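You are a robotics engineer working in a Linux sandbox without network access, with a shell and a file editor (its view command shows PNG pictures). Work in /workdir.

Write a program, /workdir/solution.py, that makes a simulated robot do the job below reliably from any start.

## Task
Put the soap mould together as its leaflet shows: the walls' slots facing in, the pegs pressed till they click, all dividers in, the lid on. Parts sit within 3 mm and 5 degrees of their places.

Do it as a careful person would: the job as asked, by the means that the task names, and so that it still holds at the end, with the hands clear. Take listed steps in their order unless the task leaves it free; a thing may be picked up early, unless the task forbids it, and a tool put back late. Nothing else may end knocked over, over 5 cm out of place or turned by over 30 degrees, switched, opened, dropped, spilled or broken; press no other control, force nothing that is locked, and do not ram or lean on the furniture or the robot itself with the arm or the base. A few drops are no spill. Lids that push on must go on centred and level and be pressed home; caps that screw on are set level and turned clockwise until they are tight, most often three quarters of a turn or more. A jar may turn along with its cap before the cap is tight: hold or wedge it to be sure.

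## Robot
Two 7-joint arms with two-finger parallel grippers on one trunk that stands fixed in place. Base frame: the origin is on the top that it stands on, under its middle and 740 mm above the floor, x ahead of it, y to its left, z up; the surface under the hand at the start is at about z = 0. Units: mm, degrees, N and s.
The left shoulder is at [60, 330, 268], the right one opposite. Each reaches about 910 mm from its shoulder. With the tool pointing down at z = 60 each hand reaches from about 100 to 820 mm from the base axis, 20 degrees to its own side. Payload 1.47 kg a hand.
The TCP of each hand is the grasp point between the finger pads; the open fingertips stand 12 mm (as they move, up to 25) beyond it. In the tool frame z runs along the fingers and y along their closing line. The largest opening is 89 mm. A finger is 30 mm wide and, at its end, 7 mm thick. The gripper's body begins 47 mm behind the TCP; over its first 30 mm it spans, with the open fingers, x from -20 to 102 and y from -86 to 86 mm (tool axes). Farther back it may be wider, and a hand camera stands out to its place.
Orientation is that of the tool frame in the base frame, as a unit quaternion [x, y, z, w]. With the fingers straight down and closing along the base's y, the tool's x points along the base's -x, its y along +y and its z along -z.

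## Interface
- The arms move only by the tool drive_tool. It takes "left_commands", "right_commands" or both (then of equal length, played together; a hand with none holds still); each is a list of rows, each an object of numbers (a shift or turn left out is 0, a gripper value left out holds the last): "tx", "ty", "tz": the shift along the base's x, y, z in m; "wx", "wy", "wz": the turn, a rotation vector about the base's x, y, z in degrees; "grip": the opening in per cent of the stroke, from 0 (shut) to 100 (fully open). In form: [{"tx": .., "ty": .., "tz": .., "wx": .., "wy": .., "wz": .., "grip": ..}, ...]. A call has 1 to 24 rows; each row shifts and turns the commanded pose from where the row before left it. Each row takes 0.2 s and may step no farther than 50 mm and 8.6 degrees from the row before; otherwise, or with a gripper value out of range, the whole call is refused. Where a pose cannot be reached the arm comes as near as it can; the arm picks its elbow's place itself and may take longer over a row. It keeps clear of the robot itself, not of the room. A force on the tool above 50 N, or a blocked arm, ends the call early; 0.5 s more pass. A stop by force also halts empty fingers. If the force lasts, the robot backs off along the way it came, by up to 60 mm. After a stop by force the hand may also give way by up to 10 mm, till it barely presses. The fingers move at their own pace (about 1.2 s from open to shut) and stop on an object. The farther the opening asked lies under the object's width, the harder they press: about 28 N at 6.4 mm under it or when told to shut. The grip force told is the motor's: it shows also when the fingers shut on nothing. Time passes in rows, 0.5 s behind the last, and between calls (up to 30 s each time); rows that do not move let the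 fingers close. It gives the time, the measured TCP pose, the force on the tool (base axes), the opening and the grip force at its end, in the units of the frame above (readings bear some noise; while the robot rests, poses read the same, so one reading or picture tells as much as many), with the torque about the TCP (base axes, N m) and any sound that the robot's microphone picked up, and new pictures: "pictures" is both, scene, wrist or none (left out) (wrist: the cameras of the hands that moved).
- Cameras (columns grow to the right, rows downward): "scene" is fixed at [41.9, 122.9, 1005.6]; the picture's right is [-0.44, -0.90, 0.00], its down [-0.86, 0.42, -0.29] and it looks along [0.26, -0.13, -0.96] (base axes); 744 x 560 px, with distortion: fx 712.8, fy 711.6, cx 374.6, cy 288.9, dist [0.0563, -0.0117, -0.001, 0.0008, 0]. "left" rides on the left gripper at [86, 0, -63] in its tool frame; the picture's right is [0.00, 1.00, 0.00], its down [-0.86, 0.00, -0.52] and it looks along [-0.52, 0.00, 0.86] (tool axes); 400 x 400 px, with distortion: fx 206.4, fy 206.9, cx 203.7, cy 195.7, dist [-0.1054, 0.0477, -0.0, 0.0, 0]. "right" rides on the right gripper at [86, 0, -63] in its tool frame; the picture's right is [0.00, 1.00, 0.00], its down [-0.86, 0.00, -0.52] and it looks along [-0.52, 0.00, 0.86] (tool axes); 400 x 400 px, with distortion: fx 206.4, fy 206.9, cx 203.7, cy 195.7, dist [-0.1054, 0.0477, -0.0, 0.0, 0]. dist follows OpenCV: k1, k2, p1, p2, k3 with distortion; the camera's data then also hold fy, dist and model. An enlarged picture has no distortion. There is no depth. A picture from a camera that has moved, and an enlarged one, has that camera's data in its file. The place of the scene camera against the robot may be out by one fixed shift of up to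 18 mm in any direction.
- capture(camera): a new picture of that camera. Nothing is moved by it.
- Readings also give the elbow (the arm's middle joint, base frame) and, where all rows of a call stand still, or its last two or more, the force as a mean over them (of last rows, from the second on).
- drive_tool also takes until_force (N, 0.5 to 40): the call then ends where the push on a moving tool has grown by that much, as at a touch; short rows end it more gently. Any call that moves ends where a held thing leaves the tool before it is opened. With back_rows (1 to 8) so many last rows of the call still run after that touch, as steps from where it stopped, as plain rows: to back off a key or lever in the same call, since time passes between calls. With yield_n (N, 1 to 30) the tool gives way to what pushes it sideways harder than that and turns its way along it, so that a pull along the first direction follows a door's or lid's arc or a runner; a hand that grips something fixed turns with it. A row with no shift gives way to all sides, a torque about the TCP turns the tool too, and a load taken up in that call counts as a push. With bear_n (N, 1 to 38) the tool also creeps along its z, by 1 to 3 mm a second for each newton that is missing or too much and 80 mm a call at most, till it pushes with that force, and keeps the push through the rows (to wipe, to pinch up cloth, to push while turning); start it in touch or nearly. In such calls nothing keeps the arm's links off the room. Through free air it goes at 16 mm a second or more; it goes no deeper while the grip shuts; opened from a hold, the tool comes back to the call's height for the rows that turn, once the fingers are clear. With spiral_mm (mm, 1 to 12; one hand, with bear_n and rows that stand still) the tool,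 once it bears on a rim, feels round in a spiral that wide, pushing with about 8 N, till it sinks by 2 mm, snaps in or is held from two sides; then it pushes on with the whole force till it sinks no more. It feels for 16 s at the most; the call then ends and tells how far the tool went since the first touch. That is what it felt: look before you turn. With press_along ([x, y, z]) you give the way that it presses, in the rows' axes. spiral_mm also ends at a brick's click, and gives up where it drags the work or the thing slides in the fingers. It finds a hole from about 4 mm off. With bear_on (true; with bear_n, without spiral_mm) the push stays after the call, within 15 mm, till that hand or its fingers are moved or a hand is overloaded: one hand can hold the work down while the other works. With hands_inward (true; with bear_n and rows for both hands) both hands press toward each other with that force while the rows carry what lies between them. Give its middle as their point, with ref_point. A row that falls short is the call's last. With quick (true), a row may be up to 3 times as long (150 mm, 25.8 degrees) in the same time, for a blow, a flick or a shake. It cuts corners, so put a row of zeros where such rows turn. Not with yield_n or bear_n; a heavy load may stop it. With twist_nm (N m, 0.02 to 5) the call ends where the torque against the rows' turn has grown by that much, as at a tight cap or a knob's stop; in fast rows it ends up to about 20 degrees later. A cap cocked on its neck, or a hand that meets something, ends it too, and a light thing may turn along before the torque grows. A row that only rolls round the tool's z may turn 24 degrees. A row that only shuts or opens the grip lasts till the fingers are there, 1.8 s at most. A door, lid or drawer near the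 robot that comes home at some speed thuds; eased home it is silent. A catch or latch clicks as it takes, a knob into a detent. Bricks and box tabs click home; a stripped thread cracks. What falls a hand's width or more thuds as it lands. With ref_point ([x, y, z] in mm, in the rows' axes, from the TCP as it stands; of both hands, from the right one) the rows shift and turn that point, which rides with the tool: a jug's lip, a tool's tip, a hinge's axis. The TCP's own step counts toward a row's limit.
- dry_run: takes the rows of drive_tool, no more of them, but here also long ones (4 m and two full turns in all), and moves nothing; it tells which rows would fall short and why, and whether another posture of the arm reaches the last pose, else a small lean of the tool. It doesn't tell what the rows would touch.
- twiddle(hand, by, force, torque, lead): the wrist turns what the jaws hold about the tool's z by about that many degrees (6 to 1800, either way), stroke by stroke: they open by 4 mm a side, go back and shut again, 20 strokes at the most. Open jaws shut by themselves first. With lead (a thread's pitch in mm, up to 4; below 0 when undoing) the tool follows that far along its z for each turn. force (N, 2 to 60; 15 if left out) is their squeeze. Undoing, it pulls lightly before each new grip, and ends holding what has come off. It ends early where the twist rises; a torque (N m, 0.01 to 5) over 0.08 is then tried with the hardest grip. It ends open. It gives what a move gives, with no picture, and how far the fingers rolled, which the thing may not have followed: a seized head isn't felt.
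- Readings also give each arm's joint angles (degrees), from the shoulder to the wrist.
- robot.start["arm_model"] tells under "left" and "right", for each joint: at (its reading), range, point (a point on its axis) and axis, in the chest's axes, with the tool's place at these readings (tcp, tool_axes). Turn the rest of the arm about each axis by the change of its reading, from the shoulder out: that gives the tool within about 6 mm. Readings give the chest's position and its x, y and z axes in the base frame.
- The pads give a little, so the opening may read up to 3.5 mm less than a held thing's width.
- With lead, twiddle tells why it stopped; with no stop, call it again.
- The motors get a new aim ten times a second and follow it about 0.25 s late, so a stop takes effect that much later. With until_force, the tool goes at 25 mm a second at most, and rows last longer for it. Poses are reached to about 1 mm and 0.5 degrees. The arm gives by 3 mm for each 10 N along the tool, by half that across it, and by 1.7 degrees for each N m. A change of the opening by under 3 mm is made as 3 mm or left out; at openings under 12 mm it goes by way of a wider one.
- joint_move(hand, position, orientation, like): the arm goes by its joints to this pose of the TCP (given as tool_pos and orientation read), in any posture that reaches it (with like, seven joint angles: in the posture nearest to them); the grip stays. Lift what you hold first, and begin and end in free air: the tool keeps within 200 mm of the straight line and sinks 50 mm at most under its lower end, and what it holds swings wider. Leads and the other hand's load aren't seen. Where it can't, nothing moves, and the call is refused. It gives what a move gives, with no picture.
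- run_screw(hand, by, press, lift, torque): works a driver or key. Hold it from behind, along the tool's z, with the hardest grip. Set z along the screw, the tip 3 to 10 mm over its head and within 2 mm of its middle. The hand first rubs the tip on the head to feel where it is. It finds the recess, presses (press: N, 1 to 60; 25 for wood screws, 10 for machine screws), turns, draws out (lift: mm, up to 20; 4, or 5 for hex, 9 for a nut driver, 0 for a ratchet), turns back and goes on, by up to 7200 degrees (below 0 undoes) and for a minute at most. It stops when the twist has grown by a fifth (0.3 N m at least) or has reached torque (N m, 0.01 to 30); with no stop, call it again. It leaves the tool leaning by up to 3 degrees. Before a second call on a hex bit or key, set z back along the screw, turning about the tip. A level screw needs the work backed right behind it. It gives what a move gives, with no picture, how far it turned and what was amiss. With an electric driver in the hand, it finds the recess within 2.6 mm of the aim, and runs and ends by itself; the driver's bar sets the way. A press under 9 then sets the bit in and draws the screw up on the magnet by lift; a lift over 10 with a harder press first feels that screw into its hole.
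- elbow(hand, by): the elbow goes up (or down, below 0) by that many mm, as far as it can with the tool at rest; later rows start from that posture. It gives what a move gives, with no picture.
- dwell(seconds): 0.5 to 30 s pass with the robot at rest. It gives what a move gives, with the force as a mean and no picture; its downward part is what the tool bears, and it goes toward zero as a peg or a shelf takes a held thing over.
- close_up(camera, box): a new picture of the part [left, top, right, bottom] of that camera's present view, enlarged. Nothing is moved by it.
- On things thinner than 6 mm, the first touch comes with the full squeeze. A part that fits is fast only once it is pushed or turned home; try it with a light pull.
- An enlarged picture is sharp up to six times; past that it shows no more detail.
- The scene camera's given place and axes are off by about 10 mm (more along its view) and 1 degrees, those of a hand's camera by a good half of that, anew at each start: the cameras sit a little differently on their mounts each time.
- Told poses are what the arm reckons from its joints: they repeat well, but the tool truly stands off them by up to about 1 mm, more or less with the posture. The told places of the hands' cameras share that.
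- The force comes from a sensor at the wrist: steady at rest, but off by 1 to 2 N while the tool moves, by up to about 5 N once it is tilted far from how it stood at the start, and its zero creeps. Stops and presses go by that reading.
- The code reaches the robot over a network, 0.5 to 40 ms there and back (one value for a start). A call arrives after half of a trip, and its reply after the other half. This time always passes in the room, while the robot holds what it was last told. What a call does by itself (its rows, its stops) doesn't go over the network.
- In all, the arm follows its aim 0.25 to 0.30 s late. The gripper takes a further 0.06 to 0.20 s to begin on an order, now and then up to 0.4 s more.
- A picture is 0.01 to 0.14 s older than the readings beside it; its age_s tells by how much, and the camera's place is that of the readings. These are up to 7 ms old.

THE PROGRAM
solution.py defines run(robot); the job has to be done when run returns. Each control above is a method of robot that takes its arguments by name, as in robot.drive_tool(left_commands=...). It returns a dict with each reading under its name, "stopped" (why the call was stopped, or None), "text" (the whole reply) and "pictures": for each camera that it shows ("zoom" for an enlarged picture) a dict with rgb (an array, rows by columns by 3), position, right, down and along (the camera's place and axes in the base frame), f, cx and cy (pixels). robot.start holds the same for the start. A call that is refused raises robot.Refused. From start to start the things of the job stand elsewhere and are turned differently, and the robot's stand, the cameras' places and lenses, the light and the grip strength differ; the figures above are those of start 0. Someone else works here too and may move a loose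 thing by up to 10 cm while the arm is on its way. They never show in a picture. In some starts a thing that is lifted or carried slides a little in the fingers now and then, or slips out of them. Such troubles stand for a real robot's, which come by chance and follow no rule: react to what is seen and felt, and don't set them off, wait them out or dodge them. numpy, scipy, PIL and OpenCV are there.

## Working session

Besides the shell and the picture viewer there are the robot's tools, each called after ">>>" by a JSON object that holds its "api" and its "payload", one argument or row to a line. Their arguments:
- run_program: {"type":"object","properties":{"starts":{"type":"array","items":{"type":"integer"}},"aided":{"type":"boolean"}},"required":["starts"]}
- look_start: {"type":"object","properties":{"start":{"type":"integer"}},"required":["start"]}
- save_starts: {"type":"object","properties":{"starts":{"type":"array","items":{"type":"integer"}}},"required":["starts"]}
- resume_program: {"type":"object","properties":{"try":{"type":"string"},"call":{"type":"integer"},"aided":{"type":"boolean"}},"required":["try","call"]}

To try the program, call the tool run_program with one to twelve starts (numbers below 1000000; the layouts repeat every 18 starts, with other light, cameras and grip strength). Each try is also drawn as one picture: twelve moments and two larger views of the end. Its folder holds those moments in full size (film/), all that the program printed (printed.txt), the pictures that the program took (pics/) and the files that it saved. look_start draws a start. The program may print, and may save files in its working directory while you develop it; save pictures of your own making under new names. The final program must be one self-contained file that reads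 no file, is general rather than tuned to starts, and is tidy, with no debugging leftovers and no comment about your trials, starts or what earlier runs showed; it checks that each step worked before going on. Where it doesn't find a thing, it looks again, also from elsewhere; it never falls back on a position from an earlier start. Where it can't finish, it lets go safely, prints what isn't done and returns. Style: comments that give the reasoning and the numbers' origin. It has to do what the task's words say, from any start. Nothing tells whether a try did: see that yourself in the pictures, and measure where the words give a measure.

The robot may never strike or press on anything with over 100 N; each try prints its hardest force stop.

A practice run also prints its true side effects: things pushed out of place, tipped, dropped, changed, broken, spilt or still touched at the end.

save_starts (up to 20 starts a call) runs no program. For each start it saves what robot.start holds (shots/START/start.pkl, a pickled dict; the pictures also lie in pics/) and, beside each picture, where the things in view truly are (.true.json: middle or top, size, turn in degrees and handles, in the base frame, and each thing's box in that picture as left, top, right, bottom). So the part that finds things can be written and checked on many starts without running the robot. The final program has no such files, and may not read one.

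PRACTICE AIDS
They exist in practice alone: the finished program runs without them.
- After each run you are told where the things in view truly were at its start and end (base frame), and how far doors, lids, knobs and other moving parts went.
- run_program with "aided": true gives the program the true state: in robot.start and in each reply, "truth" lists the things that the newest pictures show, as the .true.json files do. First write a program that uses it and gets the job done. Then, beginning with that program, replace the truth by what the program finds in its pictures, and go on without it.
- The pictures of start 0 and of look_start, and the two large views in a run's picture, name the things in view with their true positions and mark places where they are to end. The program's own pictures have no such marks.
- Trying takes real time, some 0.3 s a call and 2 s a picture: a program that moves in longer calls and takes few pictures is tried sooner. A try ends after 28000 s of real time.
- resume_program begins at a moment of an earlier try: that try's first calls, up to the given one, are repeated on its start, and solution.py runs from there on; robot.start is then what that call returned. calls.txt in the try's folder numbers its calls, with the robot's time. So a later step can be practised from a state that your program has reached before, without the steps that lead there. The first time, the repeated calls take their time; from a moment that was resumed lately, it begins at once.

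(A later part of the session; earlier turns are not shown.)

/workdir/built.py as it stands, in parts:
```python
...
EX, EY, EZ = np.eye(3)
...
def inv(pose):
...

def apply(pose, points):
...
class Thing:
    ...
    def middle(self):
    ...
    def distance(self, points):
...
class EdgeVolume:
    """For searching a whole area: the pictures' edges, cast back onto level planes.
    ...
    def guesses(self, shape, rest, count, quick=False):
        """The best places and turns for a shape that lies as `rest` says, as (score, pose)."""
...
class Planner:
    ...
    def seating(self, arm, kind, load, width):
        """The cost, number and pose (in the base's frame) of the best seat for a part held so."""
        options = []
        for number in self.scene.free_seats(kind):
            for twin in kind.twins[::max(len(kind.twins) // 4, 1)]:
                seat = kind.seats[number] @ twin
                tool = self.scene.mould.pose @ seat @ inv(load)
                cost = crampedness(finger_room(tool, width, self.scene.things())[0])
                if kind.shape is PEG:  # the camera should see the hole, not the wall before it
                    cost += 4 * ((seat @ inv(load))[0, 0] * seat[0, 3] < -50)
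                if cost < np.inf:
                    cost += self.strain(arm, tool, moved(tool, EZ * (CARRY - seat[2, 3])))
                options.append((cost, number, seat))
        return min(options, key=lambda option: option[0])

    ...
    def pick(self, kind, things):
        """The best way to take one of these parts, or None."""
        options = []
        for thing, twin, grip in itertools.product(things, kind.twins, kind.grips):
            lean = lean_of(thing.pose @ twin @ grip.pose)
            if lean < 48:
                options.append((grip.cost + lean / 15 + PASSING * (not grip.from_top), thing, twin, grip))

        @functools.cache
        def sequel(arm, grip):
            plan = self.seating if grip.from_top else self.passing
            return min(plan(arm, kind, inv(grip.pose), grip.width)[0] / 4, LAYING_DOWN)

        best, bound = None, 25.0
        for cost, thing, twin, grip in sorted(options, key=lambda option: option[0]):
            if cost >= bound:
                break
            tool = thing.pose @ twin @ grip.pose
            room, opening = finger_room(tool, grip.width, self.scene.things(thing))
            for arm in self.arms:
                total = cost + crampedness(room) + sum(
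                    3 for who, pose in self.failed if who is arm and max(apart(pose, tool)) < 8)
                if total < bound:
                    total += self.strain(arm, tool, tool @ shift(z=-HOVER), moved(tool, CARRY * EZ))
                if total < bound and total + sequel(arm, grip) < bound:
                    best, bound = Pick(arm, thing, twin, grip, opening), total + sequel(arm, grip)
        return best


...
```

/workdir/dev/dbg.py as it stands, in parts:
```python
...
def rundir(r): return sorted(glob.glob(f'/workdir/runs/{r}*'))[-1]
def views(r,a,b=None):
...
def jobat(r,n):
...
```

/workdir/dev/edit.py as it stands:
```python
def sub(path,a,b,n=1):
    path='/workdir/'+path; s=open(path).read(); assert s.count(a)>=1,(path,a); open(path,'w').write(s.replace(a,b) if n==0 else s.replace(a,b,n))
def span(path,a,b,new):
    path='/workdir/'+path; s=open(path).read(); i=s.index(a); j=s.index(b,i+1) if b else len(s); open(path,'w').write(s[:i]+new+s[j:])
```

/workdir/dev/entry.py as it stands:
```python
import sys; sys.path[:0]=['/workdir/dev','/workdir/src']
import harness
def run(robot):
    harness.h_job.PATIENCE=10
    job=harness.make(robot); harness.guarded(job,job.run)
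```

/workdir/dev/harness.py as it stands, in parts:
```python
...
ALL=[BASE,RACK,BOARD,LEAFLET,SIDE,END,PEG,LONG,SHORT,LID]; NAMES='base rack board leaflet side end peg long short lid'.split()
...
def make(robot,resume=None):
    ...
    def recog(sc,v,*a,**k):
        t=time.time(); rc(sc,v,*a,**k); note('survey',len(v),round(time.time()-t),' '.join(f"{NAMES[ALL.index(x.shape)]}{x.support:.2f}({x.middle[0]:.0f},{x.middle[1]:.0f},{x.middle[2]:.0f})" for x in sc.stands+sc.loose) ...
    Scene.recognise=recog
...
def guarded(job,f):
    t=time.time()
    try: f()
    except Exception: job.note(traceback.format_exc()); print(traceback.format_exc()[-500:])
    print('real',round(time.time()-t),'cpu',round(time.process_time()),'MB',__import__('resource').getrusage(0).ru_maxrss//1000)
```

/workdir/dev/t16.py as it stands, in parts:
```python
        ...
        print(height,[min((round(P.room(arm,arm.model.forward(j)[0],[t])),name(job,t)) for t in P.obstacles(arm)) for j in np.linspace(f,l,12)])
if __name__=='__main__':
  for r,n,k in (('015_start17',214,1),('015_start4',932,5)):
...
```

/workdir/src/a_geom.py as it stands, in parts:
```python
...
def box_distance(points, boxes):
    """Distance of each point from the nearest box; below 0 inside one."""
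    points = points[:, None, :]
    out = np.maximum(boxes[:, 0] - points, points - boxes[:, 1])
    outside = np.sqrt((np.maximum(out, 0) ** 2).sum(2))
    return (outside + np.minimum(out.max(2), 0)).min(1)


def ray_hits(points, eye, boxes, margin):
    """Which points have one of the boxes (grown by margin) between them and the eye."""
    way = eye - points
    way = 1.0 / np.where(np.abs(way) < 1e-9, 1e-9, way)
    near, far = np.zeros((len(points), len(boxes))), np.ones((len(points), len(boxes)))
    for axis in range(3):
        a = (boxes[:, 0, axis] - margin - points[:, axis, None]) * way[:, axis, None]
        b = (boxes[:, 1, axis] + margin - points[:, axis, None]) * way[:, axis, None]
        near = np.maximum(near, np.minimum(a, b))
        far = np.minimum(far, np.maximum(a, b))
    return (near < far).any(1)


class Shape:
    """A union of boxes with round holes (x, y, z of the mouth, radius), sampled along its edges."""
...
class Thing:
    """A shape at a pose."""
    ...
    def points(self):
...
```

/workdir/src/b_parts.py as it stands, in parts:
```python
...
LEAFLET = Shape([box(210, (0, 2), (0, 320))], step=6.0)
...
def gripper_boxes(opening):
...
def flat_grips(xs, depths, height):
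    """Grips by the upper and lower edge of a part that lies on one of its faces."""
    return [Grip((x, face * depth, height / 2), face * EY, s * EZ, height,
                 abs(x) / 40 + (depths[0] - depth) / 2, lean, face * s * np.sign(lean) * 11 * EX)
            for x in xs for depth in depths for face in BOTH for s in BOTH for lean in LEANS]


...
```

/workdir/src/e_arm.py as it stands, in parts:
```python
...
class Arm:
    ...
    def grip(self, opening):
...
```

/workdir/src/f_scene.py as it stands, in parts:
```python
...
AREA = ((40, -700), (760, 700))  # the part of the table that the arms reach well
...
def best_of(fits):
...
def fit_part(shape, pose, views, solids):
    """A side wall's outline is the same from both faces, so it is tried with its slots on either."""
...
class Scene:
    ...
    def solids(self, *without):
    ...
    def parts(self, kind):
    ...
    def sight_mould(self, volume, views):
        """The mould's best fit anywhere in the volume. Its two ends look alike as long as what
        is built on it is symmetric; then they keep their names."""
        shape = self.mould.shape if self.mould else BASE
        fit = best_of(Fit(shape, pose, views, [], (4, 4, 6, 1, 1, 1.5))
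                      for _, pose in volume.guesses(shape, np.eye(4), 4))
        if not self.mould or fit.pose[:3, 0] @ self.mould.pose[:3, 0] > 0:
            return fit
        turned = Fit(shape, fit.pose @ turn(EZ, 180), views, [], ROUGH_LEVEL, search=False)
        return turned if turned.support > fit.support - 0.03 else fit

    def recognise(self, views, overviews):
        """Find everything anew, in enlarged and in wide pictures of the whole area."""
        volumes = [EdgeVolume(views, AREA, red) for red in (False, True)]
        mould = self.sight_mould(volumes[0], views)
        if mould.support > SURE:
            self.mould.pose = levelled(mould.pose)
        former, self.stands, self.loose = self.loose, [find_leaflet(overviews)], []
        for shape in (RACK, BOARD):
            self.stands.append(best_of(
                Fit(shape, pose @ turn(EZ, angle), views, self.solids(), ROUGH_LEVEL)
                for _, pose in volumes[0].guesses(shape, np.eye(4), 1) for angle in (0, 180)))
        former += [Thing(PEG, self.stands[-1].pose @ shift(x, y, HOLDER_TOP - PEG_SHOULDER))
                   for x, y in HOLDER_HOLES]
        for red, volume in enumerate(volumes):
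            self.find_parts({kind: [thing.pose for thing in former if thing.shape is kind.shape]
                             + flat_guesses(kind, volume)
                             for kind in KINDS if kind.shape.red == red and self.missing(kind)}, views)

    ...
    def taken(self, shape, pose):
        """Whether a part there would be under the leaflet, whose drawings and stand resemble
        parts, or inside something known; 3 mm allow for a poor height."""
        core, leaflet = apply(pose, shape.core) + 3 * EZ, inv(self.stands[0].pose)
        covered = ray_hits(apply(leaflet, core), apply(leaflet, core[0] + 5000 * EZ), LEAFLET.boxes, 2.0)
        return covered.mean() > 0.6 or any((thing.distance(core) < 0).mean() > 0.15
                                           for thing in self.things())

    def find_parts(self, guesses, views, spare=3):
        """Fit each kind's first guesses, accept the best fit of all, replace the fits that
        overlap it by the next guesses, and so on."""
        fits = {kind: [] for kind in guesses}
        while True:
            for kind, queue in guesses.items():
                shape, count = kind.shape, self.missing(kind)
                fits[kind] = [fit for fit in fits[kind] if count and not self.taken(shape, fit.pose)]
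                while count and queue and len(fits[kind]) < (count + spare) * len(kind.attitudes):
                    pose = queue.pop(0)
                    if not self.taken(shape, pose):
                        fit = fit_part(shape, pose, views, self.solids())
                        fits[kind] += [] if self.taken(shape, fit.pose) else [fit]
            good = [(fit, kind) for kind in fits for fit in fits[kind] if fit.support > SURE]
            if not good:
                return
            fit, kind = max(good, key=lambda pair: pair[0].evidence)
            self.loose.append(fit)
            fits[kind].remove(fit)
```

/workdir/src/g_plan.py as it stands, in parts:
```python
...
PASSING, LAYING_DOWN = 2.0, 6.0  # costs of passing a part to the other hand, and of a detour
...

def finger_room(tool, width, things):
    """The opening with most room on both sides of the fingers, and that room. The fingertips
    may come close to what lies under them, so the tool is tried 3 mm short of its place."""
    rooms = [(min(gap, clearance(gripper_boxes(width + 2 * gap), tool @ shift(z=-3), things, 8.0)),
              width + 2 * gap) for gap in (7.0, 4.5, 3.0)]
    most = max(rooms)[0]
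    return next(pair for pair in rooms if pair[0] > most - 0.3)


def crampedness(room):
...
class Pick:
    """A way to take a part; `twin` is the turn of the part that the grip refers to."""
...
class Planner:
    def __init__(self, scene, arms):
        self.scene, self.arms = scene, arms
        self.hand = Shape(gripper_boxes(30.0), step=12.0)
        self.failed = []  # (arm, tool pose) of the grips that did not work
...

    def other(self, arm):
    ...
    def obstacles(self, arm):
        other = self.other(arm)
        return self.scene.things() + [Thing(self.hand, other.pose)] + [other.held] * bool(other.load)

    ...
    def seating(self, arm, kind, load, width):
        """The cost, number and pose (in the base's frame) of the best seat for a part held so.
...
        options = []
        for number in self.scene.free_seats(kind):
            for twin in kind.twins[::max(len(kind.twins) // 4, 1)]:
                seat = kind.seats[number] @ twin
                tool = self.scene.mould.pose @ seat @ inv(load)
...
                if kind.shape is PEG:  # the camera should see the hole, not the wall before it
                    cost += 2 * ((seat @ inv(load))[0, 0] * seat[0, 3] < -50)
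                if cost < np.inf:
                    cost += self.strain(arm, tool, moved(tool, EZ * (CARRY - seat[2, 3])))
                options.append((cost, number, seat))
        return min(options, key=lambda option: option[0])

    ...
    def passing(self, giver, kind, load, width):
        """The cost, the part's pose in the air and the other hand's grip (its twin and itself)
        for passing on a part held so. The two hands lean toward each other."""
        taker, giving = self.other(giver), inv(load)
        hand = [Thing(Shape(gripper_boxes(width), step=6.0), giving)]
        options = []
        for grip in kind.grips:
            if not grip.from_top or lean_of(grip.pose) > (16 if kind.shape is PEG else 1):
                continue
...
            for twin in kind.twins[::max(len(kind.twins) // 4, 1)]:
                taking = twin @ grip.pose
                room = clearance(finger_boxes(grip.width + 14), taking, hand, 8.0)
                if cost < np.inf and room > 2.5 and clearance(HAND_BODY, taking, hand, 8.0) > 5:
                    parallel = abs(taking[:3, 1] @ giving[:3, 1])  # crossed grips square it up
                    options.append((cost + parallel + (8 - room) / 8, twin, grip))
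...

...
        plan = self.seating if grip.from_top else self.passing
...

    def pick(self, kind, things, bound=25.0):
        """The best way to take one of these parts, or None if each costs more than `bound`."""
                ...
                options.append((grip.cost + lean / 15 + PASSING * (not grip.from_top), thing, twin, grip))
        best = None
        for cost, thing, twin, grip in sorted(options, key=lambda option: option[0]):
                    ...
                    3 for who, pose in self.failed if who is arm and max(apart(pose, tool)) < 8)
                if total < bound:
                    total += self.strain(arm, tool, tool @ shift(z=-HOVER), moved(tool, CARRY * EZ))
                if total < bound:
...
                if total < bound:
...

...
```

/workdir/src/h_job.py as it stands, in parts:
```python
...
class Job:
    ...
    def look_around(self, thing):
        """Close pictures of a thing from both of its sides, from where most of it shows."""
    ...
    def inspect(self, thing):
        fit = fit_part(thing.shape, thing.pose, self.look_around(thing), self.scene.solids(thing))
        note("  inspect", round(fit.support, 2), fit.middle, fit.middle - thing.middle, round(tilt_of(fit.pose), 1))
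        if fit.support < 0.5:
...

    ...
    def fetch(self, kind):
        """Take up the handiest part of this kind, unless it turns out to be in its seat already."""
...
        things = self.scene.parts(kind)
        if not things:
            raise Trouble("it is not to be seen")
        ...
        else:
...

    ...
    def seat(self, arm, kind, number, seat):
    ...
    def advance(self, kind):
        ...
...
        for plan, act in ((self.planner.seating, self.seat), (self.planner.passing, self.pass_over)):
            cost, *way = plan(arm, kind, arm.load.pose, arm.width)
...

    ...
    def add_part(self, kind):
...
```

```bash
cd /workdir && python - <<'EOF'
import sys; sys.path.insert(0,'/workdir/dev')
from edit import *
sub('src/g_plan.py','''        self.failed = []  # (arm, tool pose) of the grips that did not work
''','''        self.failed = []  # (arm, tool pose) of the grips that did not work
        self.sequel = functools.cache(self.sequel)  # cleared whenever something has moved
''')
sub('src/g_plan.py','cost = grip.cost + self.seating(taker, kind, inv(grip.pose), grip.width)[0]','cost = grip.cost + self.sequel(taker, kind, grip)')
span('src/g_plan.py','''
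        @functools.cache
''','''        best = None''','')
sub('src/g_plan.py','''                if total < bound and total + sequel(arm, grip) < bound:
                    best, bound = Pick(arm, thing, twin, grip, opening), total + sequel(arm, grip)
''','''                if total < bound:
                    total += min(self.sequel(arm, kind, grip) / 4, LAYING_DOWN)
                if total < bound:
                    best, bound = Pick(arm, thing, twin, grip, opening), total - 0.1
''')
sub('src/g_plan.py','''    def pick(self, kind, things, bound''','''    def sequel(self, arm, kind, grip):
        """The cost of getting a part from this grip into its seat."""
        plan = self.seating if grip.from_top else self.passing
        return plan(arm, kind, inv(grip.pose), grip.width)[0]

    def pick(self, kind, things, bound''')
sub('src/g_plan.py','''                cost = crampedness(finger_room(tool, width, self.scene.things())[0])
''','''                cost = crampedness(finger_room(tool, width, self.scene.things())[0] + 2)
''')
sub('src/g_plan.py','''        """The cost, number and pose (in the base's frame) of the best seat for a part held so."""''','''        """The cost, number and pose (in the base's frame) of the best seat for a part held so.
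        The seat guides the hand, so the fingers need less room here than elsewhere."""''')
sub('src/g_plan.py','cost += 4 * ((seat','cost += 2 * ((seat')
sub('src/h_job.py','''        things = self.scene.parts(kind)
        if not things:''','''        self.planner.sequel.cache_clear()
        things = self.scene.parts(kind)
        if not things:''')
sub('src/h_job.py','''        for plan, act in ((self.planner.seating''','''        self.planner.sequel.cache_clear()
        for plan, act in ((self.planner.seating''')
EOF
cd dev; python t20.py | tail -n 12; python -m cProfile -s cumtime t20.py | grep -A22 "Ordered by" | cut -c1-130 | tail -n 20
```

```text
 pass inf None
016_start8 right [ 387.11 -322.33   27.83] [  0.   -18.99  18.  ] False 3.2593655586242676
 pass 7.410980404487402 (array([ 0.29,  0.  , 64.95]), 14.999999999999972)
 seat 4.607895797978339 [196.83 224.68  69.35] [ 0.88 -0.4  -0.26] [-0.24  0.11 -0.97] [ 34.64 -33.05   0.   173.59   3.2   54.26   7.89] (0.9999999999999574, 22.0)
 press left [198.95 223.71  77.13] [ 0.89 -0.41 -0.21] [-0.19  0.09 -0.98] [ 34.98 -38.28   0.   175.06   2.63  55.04   8.7 ]
016_start10 right [ 198.85 -202.81   29.24] [  0.   -20.47  24.77] False 16.7045795917511
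 pass 6.7787070142835155 (array([ 0.29,  0.  , 64.95]), 14.999999999999972)
 seat 2.9900432125723304 [174.96 181.35  69.35] [-0.85  0.47  0.26] [-0.23  0.13 -0.97] [  47.53  -29.18    0.    171.31    6.     52.26 -165.64] (1.0000000000000568, 22.0)
 press left [177.   180.22  77.13] [-0.86  0.47  0.21] [-0.18  0.1  -0.98] [  48.1   -33.94    0.    172.78    4.93   52.61 -164.18]
016_start10 right [ 381.54 -421.25   58.22] [ 0.29  0.   56.95] True 5.707388877868652
 seat 3.3285918730781834 [175.17 181.61  61.35] [-0.85  0.47  0.26] [-0.23  0.13 -0.97] [ 73.13  22.61   0.   118.19  23.98  38.49 -96.71] (1.0, 22.0)
 press right [177.22 180.48  77.13] [-0.86  0.47  0.21] [-0.18  0.1  -0.98] [ 73.57  20.62   0.   117.81  18.24  40.36 -91.31]
    523/1    0.005    0.000   45.063   45.063 {built-in method builtins.exec}
        1    0.002    0.002   45.063   45.063 t20.py:1(<module>)
        8    0.112    0.014   41.931    5.241 g_plan.py:214(pick)
    74422    6.609    0.000   20.521    0.000 a_geom.py:94(box_distance)
  270/152    0.003    0.000   19.786    0.130 g_plan.py:209(sequel)
      145    0.058    0.000   19.594    0.135 g_plan.py:153(passing)
    21180    1.248    0.000   15.663    0.001 a_geom.py:191(clearance)
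   933353   15.493    0.000   15.493    0.000 {method 'reduce' of 'numpy.ufunc' objects}
     1630    0.084    0.000   15.060    0.009 g_plan.py:59(strain)
     3241    0.098    0.000   14.362    0.004 d_kin.py:35(posture)
     3159    0.081    0.000   13.111    0.004 g_plan.py:25(finger_room)
     3764    0.755    0.000   12.968    0.003 d_kin.py:49(follow)
      162    0.031    0.000   10.656    0.066 a_geom.py:120(__init__)
      162    0.087    0.001   10.600    0.065 a_geom.py:135(_box_edges)
     5534    0.031    0.000   10.358    0.002 {built-in method builtins.sum}
     2430    0.152    0.000   10.326    0.004 a_geom.py:147(<genexpr>)
   181029    0.094    0.000    9.438    0.000 {method 'max' of 'numpy.ndarray' objects}
   181029    0.057    0.000    9.344    0.000 _methods.py:41(_amax)
    37914    1.954    0.000    6.440    0.000 d_kin.py:19(forward)
      131    0.022    0.000    5.249    0.040 g_plan.py:126(seating)
```

```bash
cd /workdir && python - <<'EOF'
import sys; sys.path.insert(0,'/workdir/dev')
from edit import *
sub('src/g_plan.py','self.scene.things())[0] + 2)','self.scene.things())[0] + 1.5)')
span('src/a_geom.py','''    points = points[:, None, :]
''','''

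def ray_hits''','''    x, y, z = (np.maximum(boxes[:, 0, k, None] - points[:, k], points[:, k] - boxes[:, 1, k, None])
               for k in range(3))
    outside = np.sqrt(sum(np.maximum(out, 0) ** 2 for out in (x, y, z)))
    return (outside + np.minimum(np.maximum(np.maximum(x, y), z), 0)).min(0)
''')
sub('src/g_plan.py','hand = [Thing(Shape(gripper_boxes(width), step=6.0), giving)]','hand = [Thing(hand_shape(width), giving)]')
sub('src/g_plan.py','''        self.hand = Shape(gripper_boxes(30.0), step=12.0)
''','')
sub('src/g_plan.py','Thing(self.hand, other.pose)','Thing(hand_shape(30), other.pose)')
sub('src/g_plan.py','''def finger_room(''','''@functools.cache
def hand_shape(opening):
    return Shape(gripper_boxes(opening), step=6.0)


def finger_room(''')
EOF
cd dev; time python t20.py | grep "^016\|^left" | cut -c1-120; cd ..
cat > solution.py <<'EOF'
import sys; sys.path[:0]=['/workdir/dev','/workdir/src']
import harness
def run(robot):
    harness.h_job.PATIENCE=5
    job=harness.make(robot,('016_start14',59)); harness.guarded(job,lambda:[job.add_part(harness.KINDS[0]) for _ in (0,1)])
EOF
dev/lg 016_start14 100 130| head -22
```

```text
left [[  0.81  -0.51  -0.3  167.05]
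left [[  0.02  -1.    -0.   161.61]
016_start8 right [ 378.58 -267.51   26.94] [-20.91  -9.22  24.5 ] False 3.034820079803467
016_start8 right [ 387.11 -322.33   27.83] [  0.   -18.99  18.  ] False 1.7399098873138428
016_start10 right [ 198.85 -202.81   29.24] [  0.   -20.47  24.77] False 6.918263673782349
016_start10 right [ 381.54 -421.25   58.22] [ 0.29  0.   56.95] True 4.987916707992554
#8 6s find mould 0.8 [270.11  45.32  15.9 ] 1.68
#16 22s calib left [-5.57 -3.49  2.71] [ 0.05  1.04 -0.74] [272.1   41.83] 2.61 0.16
#25 42s calib right [ 2.13 -1.42  0.93] [ 0.47 -0.27  0.02] [271.96  40.84] 2.34 0.11
#59 62s survey 24 66 leaflet0.55(579,48,133) rack0.55(318,321,10) board0.60(326,-230,17) side0.77(158,311,7) lid0.70(465,-313,26) 
#59 62s side wall
#68 100s   inspect 0.56 [161.49 311.73   9.1 ] [-3.22  1.4  -2.81] 92.5
#68 100s TROUBLE the fingers have no room to take it
#107 118s survey 30 25 leaflet0.58(556,49,130) rack0.59(317,322,9) board0.65(326,-230,17) side0.78(159,311,6) end0.68(281,-200,33)
#125 155s hunt [(0.78, array([158.85, 311.23,   5.97]), 90), (0.72, array([257.64, 319.91,  30.93]), 0)]
#125 155s side wall
#133 190s   inspect 0.66 [256.89 320.68  31.68] [-0.75  0.76  0.75] 0.7
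#133 190s   pick left lean 1 26.0 [ 0.    0.   44.92]
#174 216s   check 0.78 186 0.4 0.73
#174 216s side wall
#182 225s   inspect 0.78 [159.3  310.6    6.06] [ 0.45 -0.63  0.09] 90.1
#182 225s TROUBLE the fingers have no room to take it
#216 245s survey 24 29 leaflet0.56(580,48,133) rack0.57(319,321,10) board0.60(326,-231,17) side0.79(159,311,7) lid0.70(465,-313,26
#216 245s side wall
#225 279s   inspect 0.76 [159.32 310.45   5.84] [ 0.76 -0.67 -0.89] 89.8
#225 279s TROUBLE the fingers have no room to take it
#267 300s survey 33 30 leaflet0.56(554,50,131) rack0.59(317,322,9) board0.65(326,-230,17) side0.78(159,311,6) lid0.71(465,-313,26)
#267 300s side wall
real	0m19.208s
user	0m19.057s
sys	0m0.109s
```

>>> {"api": "resume_program", "payload": {
  "try": "016_start14",
  "call": 59,
  "aided": true
}}

```text
start 14: the program ran to its end; ended at 287 s after 203 calls; force stops 0; side effects: none; picture: runs/017_start14/film.png
truly, at the start (base frame, mm): soap mould base middle [271.0, 41.0, 12.0], turned 2.0 degrees; pale side wall middle [159.0, 311.0, 6.0], turned -89.0 degrees; pale side wall middle [257.0, 320.0, 32.0], turned -89.0 degrees; long divider middle [305.0, 321.0, 25.0], turned -89.0 degrees; short divider middle [347.0, 321.0, 25.0], turned -89.0 degrees; short divider middle [389.0, 322.0, 25.0], turned -89.0 degrees; short divider middle [431.0, 323.0, 25.0], turned -89.0 degrees; dark end wall middle [208.0, -200.0, 32.0], turned -90.0 degrees; dark end wall middle [280.0, -200.0, 32.0], turned -90.0 degrees; mould lid middle [464.0, -312.0, 26.0], turned 179.0 degrees; red locking peg middle [200.0, -318.0, 38.0], turned -90.0 degrees; red locking peg middle [458.0, -207.0, 17.0], turned -92.0 degrees; red locking peg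 middle [236.0, -386.0, 8.0], turned 74.0 degrees; red locking peg middle [194.0, -356.0, 8.0], turned -76.0 degrees; mould parts board middle [325.0, -230.0, 18.0], turned -90.0 degrees; soap mould leaflet middle [580.0, 50.0, 133.0], turned -90.0 degrees
truly, at the end (base frame, mm): soap mould base middle [271.0, 41.0, 12.0], turned 2.0 degrees; pale side wall middle [274.0, -17.0, 39.0], turned 2.0 degrees; pale side wall middle [269.0, 100.0, 39.0], turned -178.0 degrees; long divider middle [305.0, 321.0, 25.0], turned -89.0 degrees; short divider middle [347.0, 321.0, 25.0], turned -89.0 degrees; short divider middle [389.0, 322.0, 25.0], turned -89.0 degrees; short divider middle [431.0, 322.0, 25.0], turned -89.0 degrees; dark end wall middle [208.0, -200.0, 32.0], turned -90.0 degrees; dark end wall middle [280.0, -200.0, 32.0], turned -90.0 degrees; mould lid middle [464.0, -312.0, 26.0], turned 179.0 degrees; red locking peg middle [458.0, -207.0, 17.0], turned -92.0 degrees; mould parts board middle [325.0, -230.0, 18.0], turned -90.0 degrees; soap mould leaflet middle [580.0, 50.0, 133.0], turned -90.0 degrees; divider rack middle [317.0, 321.0, 10.0], turned -89.0 degrees
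side wall: the left hand did not get through: stopped in row 3 (left hand): the held thing left the tool; the commanded pose is now the measured one
real 423 cpu 67 MB 417
```

```bash
cd /workdir; grep -v "step\|plan" runs/017_start14/log.txt | cut -c1-150 | head -48
```

```text
#60 0s side wall
#69 76s   inspect 0.63 [160.99 311.88   8.52] [-3.72  1.55 -3.39] 92.6
#69 76s   pick left lean 15 60.0 [82.63 22.55 23.  ]
#73 80s   hover 0.72 [-1.54 -2.74 -1.1 ] [-0.46  0.41 -0.05]
#77 85s   down [ 0.25 -0.44  1.36] [ 0.23 -0.09  0.14] True
#79 85s   hover 0.78 [ 0.22  1.24 -1.25] [ 0.24  0.57 -0.15]
#80 86s   grip 46.1 46 [2.1 0.5 6.7] 25.9
#82 89s TROUBLE the left hand did not get through: stopped in row 3 (left hand): the held thing left the tool; the commanded pose is now the measured 
#116 107s survey 24 26 leaflet0.55(580,48,133) rack0.57(318,321,10) board0.61(326,-231,17) side0.77(158,308,6) lid0.71(465,-313,26) end0.68(282,-201,3
#131 142s hunt [(0.77, array([157.81, 307.58,   6.27]), 84), (0.76, array([257.61, 320.83,  35.75]), 1)]
#131 142s side wall
#139 178s   inspect 0.69 [256.79 320.51  31.61] [-0.81 -0.32 -4.14] 0.7
#139 178s   pick left lean 1 26.0 [ 0.    0.   44.92]
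#144 182s   hover 0.88 [-0.56 -0.26  0.36] [-0.14 -0.18  0.13]
#148 188s   down [-0.04  0.11  0.  ] [-0.19 -0.14  0.06] False
#150 188s   hover 0.78 [-0.24 -0.63  0.26] [ 0.03 -0.26 -0.09]
#151 189s   grip 12.0 12 [ 0.2 -0.3  0.3] 23.4
#155 192s   load 0.79 0.79 133 [ 0.51 -0.44  0.06] [-0.16  0.1  -0.06]
#162 194s   load 0.81 0.81 130 [ 0.36 -0.33  0.3 ] [-0.09 -0.03  0.01]
#162 194s   mould 0.76 799 [-0.78  0.86 -0.2 ] [ 0.07 -0.01  0.06]
#169 196s   load 0.77 0.77 154 [ 0.12 -0.06  0.17] [-0.01 -0.03 -0.  ]
#169 196s   mould 0.78 565 [-0.06  0.2  -0.02] [ 0.02 -0.03 -0.02]
#171 199s   lower -3.78 [ 0.2 -0.3  0. ] []
#174 202s   home -0.58 False
#180 204s   mould 0.76 780 [-0.17  0.08  0.01] [ 0.01 -0.02  0.05]
#180 204s   check 0.8 186 0.55 0.57
#180 204s side wall
#188 213s   inspect 0.81 [158.89 306.98   5.65] [ 1.08 -0.6  -0.62] 89.7
#188 213s   slide left [167.93 389.38  34.98] [-0.3  -0.17 -0.94] [  3.16 139.96   0.  ]
#194 219s   hover 0.76 [-0.73  0.92  0.05] [-0.36 -0.24  0.12]
#197 224s   bear [168.4 389.2  39.8] [-0.4 -0.3  4.5]
#198 230s   slid [170.6 528.   39.7] [ 0.2 -4.2  9.9] []
#199 231s side wall
#207 236s   inspect 0.76 [160.97 445.47   5.58] [-0.35 -2.35 -0.02] 90.2
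#207 236s   pick left lean 0 60.0 [-66.    19.19  23.  ]
#211 243s   hover 0.79 [ 0.96 -0.28 -0.05] [0.15 0.06 0.02]
#215 247s   down [-0.21 -0.33 -0.58] [-0.03  0.07 -0.07] False
#217 247s   hover 0.8 [ 0.53 -0.44 -0.26] [ 0.05  0.12 -0.02]
#218 248s   grip 46.1 46 [0.5 0.  0.2] 27.5
#222 251s   load 0.39 0.77 391 [-2.53 -1.99 18.16] [  0.3  -16.2   -0.68]
#231 263s   load 0.78 0.78 460 [ 0.39  0.36 -0.45] [0.29 0.33 0.23]
#231 263s   pass 0.82 [-0.65 -0.59  0.94] [ 0.12  0.03 -0.07]
#233 266s   in [-0.16  0.75  0.15] [ 0.17 -0.05  0.09] None
#234 268s   grip 12.0 12 [-0.4 -0.4  0.1] 26.9
#244 277s   load 0.85 0.85 145 [ 0.6   0.07 -0.92] [ 0.08 -0.03  0.1 ]
#244 277s   mould 0.79 906 [ 0.25 -1.07  0.22] [-0.37 -0.04 -0.28]
#251 279s   load 0.81 0.81 161 [0.28 0.23 0.93] [ 0.01  0.18 -0.08]
#251 279s   mould 0.78 639 [ 0.11  0.08 -0.05] [-0.33 -0.01  0.01]
```

```bash
cd /workdir && grep -m1 survey runs/016_start14/log.txt; python - <<'EOF'
import sys; sys.path.insert(0,'/workdir/dev')
from edit import *
sub('src/b_parts.py','abs(x) / 40 + (depths[0]','abs(x) / 25 + (depths[0]')
sub('src/f_scene.py','''        volumes = [EdgeVolume(views, AREA, red) for red in (False, True)]
        mould = self.sight_mould(volumes[0], views)''','''        volume = EdgeVolume(views, AREA)
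        mould = self.sight_mould(volume, views)''')
sub('src/f_scene.py','for _, pose in volumes[0].guesses(shape','for _, pose in volume.guesses(shape')
sub('src/f_scene.py','''        for red, volume in enumerate(volumes):
''','''        for red in (False, True):
            volume = EdgeVolume(views, AREA, red) if red else volume
''')
span('src/f_scene.py','''        parts, or inside something known;''','''    def find_parts(''','''        parts, or inside something known. Over what it rests on, 3 mm allow for a poor height."""
        core, leaflet = apply(pose, shape.core), inv(self.stands[0].pose)
        covered = ray_hits(apply(leaflet, core), apply(leaflet, core[0] + 5000 * EZ), LEAFLET.boxes, 2.0)
        inside = ([thing.distance(core + 3 * EZ) < 0 for thing in self.things()]
                  + [thing.distance(core) < 1.5 for thing in self.loose])
        return covered.mean() > 0.6 or np.mean(inside, axis=1).max() > 0.15

''')
sub('src/h_job.py','''        fit = fit_part(thing.shape, thing.pose, self.look_around(thing), self.scene.solids(thing))
''','''        views, solids = self.look_around(thing), self.scene.solids(thing)
        fit = fit_part(thing.shape, thing.pose, views, solids)
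        fit = best_of([fit, fit_part(thing.shape, fit.pose, views, solids)])
''')
EOF
cp dev/entry.py solution.py; python dev/build.py; cat dev/evalfind.py; cd dev; (python evalfind.py 0 2 > /tmp/a.txt & python evalfind.py 1 2 > /tmp/b.txt; wait); cat /tmp/a.txt /tmp/b.txt | cut -c1-330
```

```text
#59 62s survey 24 66 leaflet0.55(579,48,133) rack0.55(318,321,10) board0.60(326,-230,17) side0.77(158,311,7) lid0.70(465,-313,26) end0.67(210,-200,32) end0.66(282,-201,33) long0.75(305,321,24) side0.61(165,310,12) short0.87(431,324,25) short0.81(347,322,25) short0.78(389,323,25) peg0.77(236,-386,9) peg0.73(458,-207,17) peg0.77(195,-356,9) peg0.80(201,-318,38)
/workdir/built.py 1901 lines; longest 116
from common import *
SH['soap mould leaflet']=LEAFLET
NM={v:k for k,v in SH.items()}
for f in sorted(glob.glob('/workdir/runs/007*/cal.pkl'))[int(sys.argv[1])::int(sys.argv[2])]:
    D=pickle.load(open(f,'rb')); t0=time.time()
    sc=Scene(); sc.mould=Thing(BASE,D['base'])
    sc.recognise([v for s,vs in D['survey'] for v in vs])
    out=[]
    for t in sc.stands+sc.loose:
        d=min([length(t.middle-u['centre']) for u in D['truth'] if u['name']==NM[t.shape]]+[999])
        out.append(f"{NM[t.shape].split()[-2 if t.shape in (SIDE,END,LONG,SHORT) else -1][:4]}{t.support:.2f}".replace('0.','.')+(f'!!{d:.0f}' if d>3.5 else ''))
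    print(f[23:25],len(sc.loose),' '.join(out),round(time.time()-t0))Traceback (most recent call last):
  File "/workdir/dev/evalfind.py", line 7, in <module>
    sc.recognise([v for s,vs in D['survey'] for v in vs])
    ~~~~~~~~~~~~^^^^^^^^^^^^^^^^^^^^^^^^^^^^^^^^^^^^^^^^^
TypeError: Scene.recognise() missing 1 required positional argument: 'overviews'
Traceback (most recent call last):
  File "/workdir/dev/evalfind.py", line 7, in <module>
    sc.recognise([v for s,vs in D['survey'] for v in vs])
    ~~~~~~~~~~~~^^^^^^^^^^^^^^^^^^^^^^^^^^^^^^^^^^^^^^^^^
TypeError: Scene.recognise() missing 1 required positional argument: 'overviews'
```

```bash
cd /workdir/dev && cat > evalfind.py <<'EOF'
"""python evalfind.py RUN [k]: redo the k-th survey of a run offline"""
from dbg import *
import f_scene
def redo(r,k=0):
    L=[l for l in open(rundir(r)+'/log.txt')]; i=[j for j,l in enumerate(L) if ' survey ' in l][k]
    a,b=(int(L[j].split()[0][1:]) for j in (i-1,i))
    job=jobat(r,a); leaf=jobat(r,b).scene.stands[0]; leaf.support=0; f_scene.find_leaflet=lambda v:leaf
    vs=views(r,a+1,b); t0=time.time(); job.scene.recognise(vs,[])
    print(r,round(time.time()-t0),len(job.scene.loose),' '.join(f"{NAMES[ALL.index(x.shape)]}{x.support:.2f}({x.middle[0]:.0f},{x.middle[1]:.0f},{x.middle[2]:.0f})" for x in job.scene.loose))
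    return job,vs
if __name__=='__main__': redo(sys.argv[1],int(sys.argv[2]) if len(sys.argv)>2 else 0); print(__import__('resource').getrusage(0).ru_maxrss//1000)
EOF
python evalfind.py 016_start14
```

```text
016_start14 22 13 side0.76(158,311,7) lid0.70(465,-313,26) end0.67(210,-200,32) end0.66(282,-201,33) long0.75(305,321,24) side0.63(257,320,32) short0.86(431,324,25) short0.81(347,322,25) short0.78(389,323,25) peg0.77(236,-386,9) peg0.72(458,-207,17) peg0.77(195,-356,9) peg0.79(201,-318,38)
308
```

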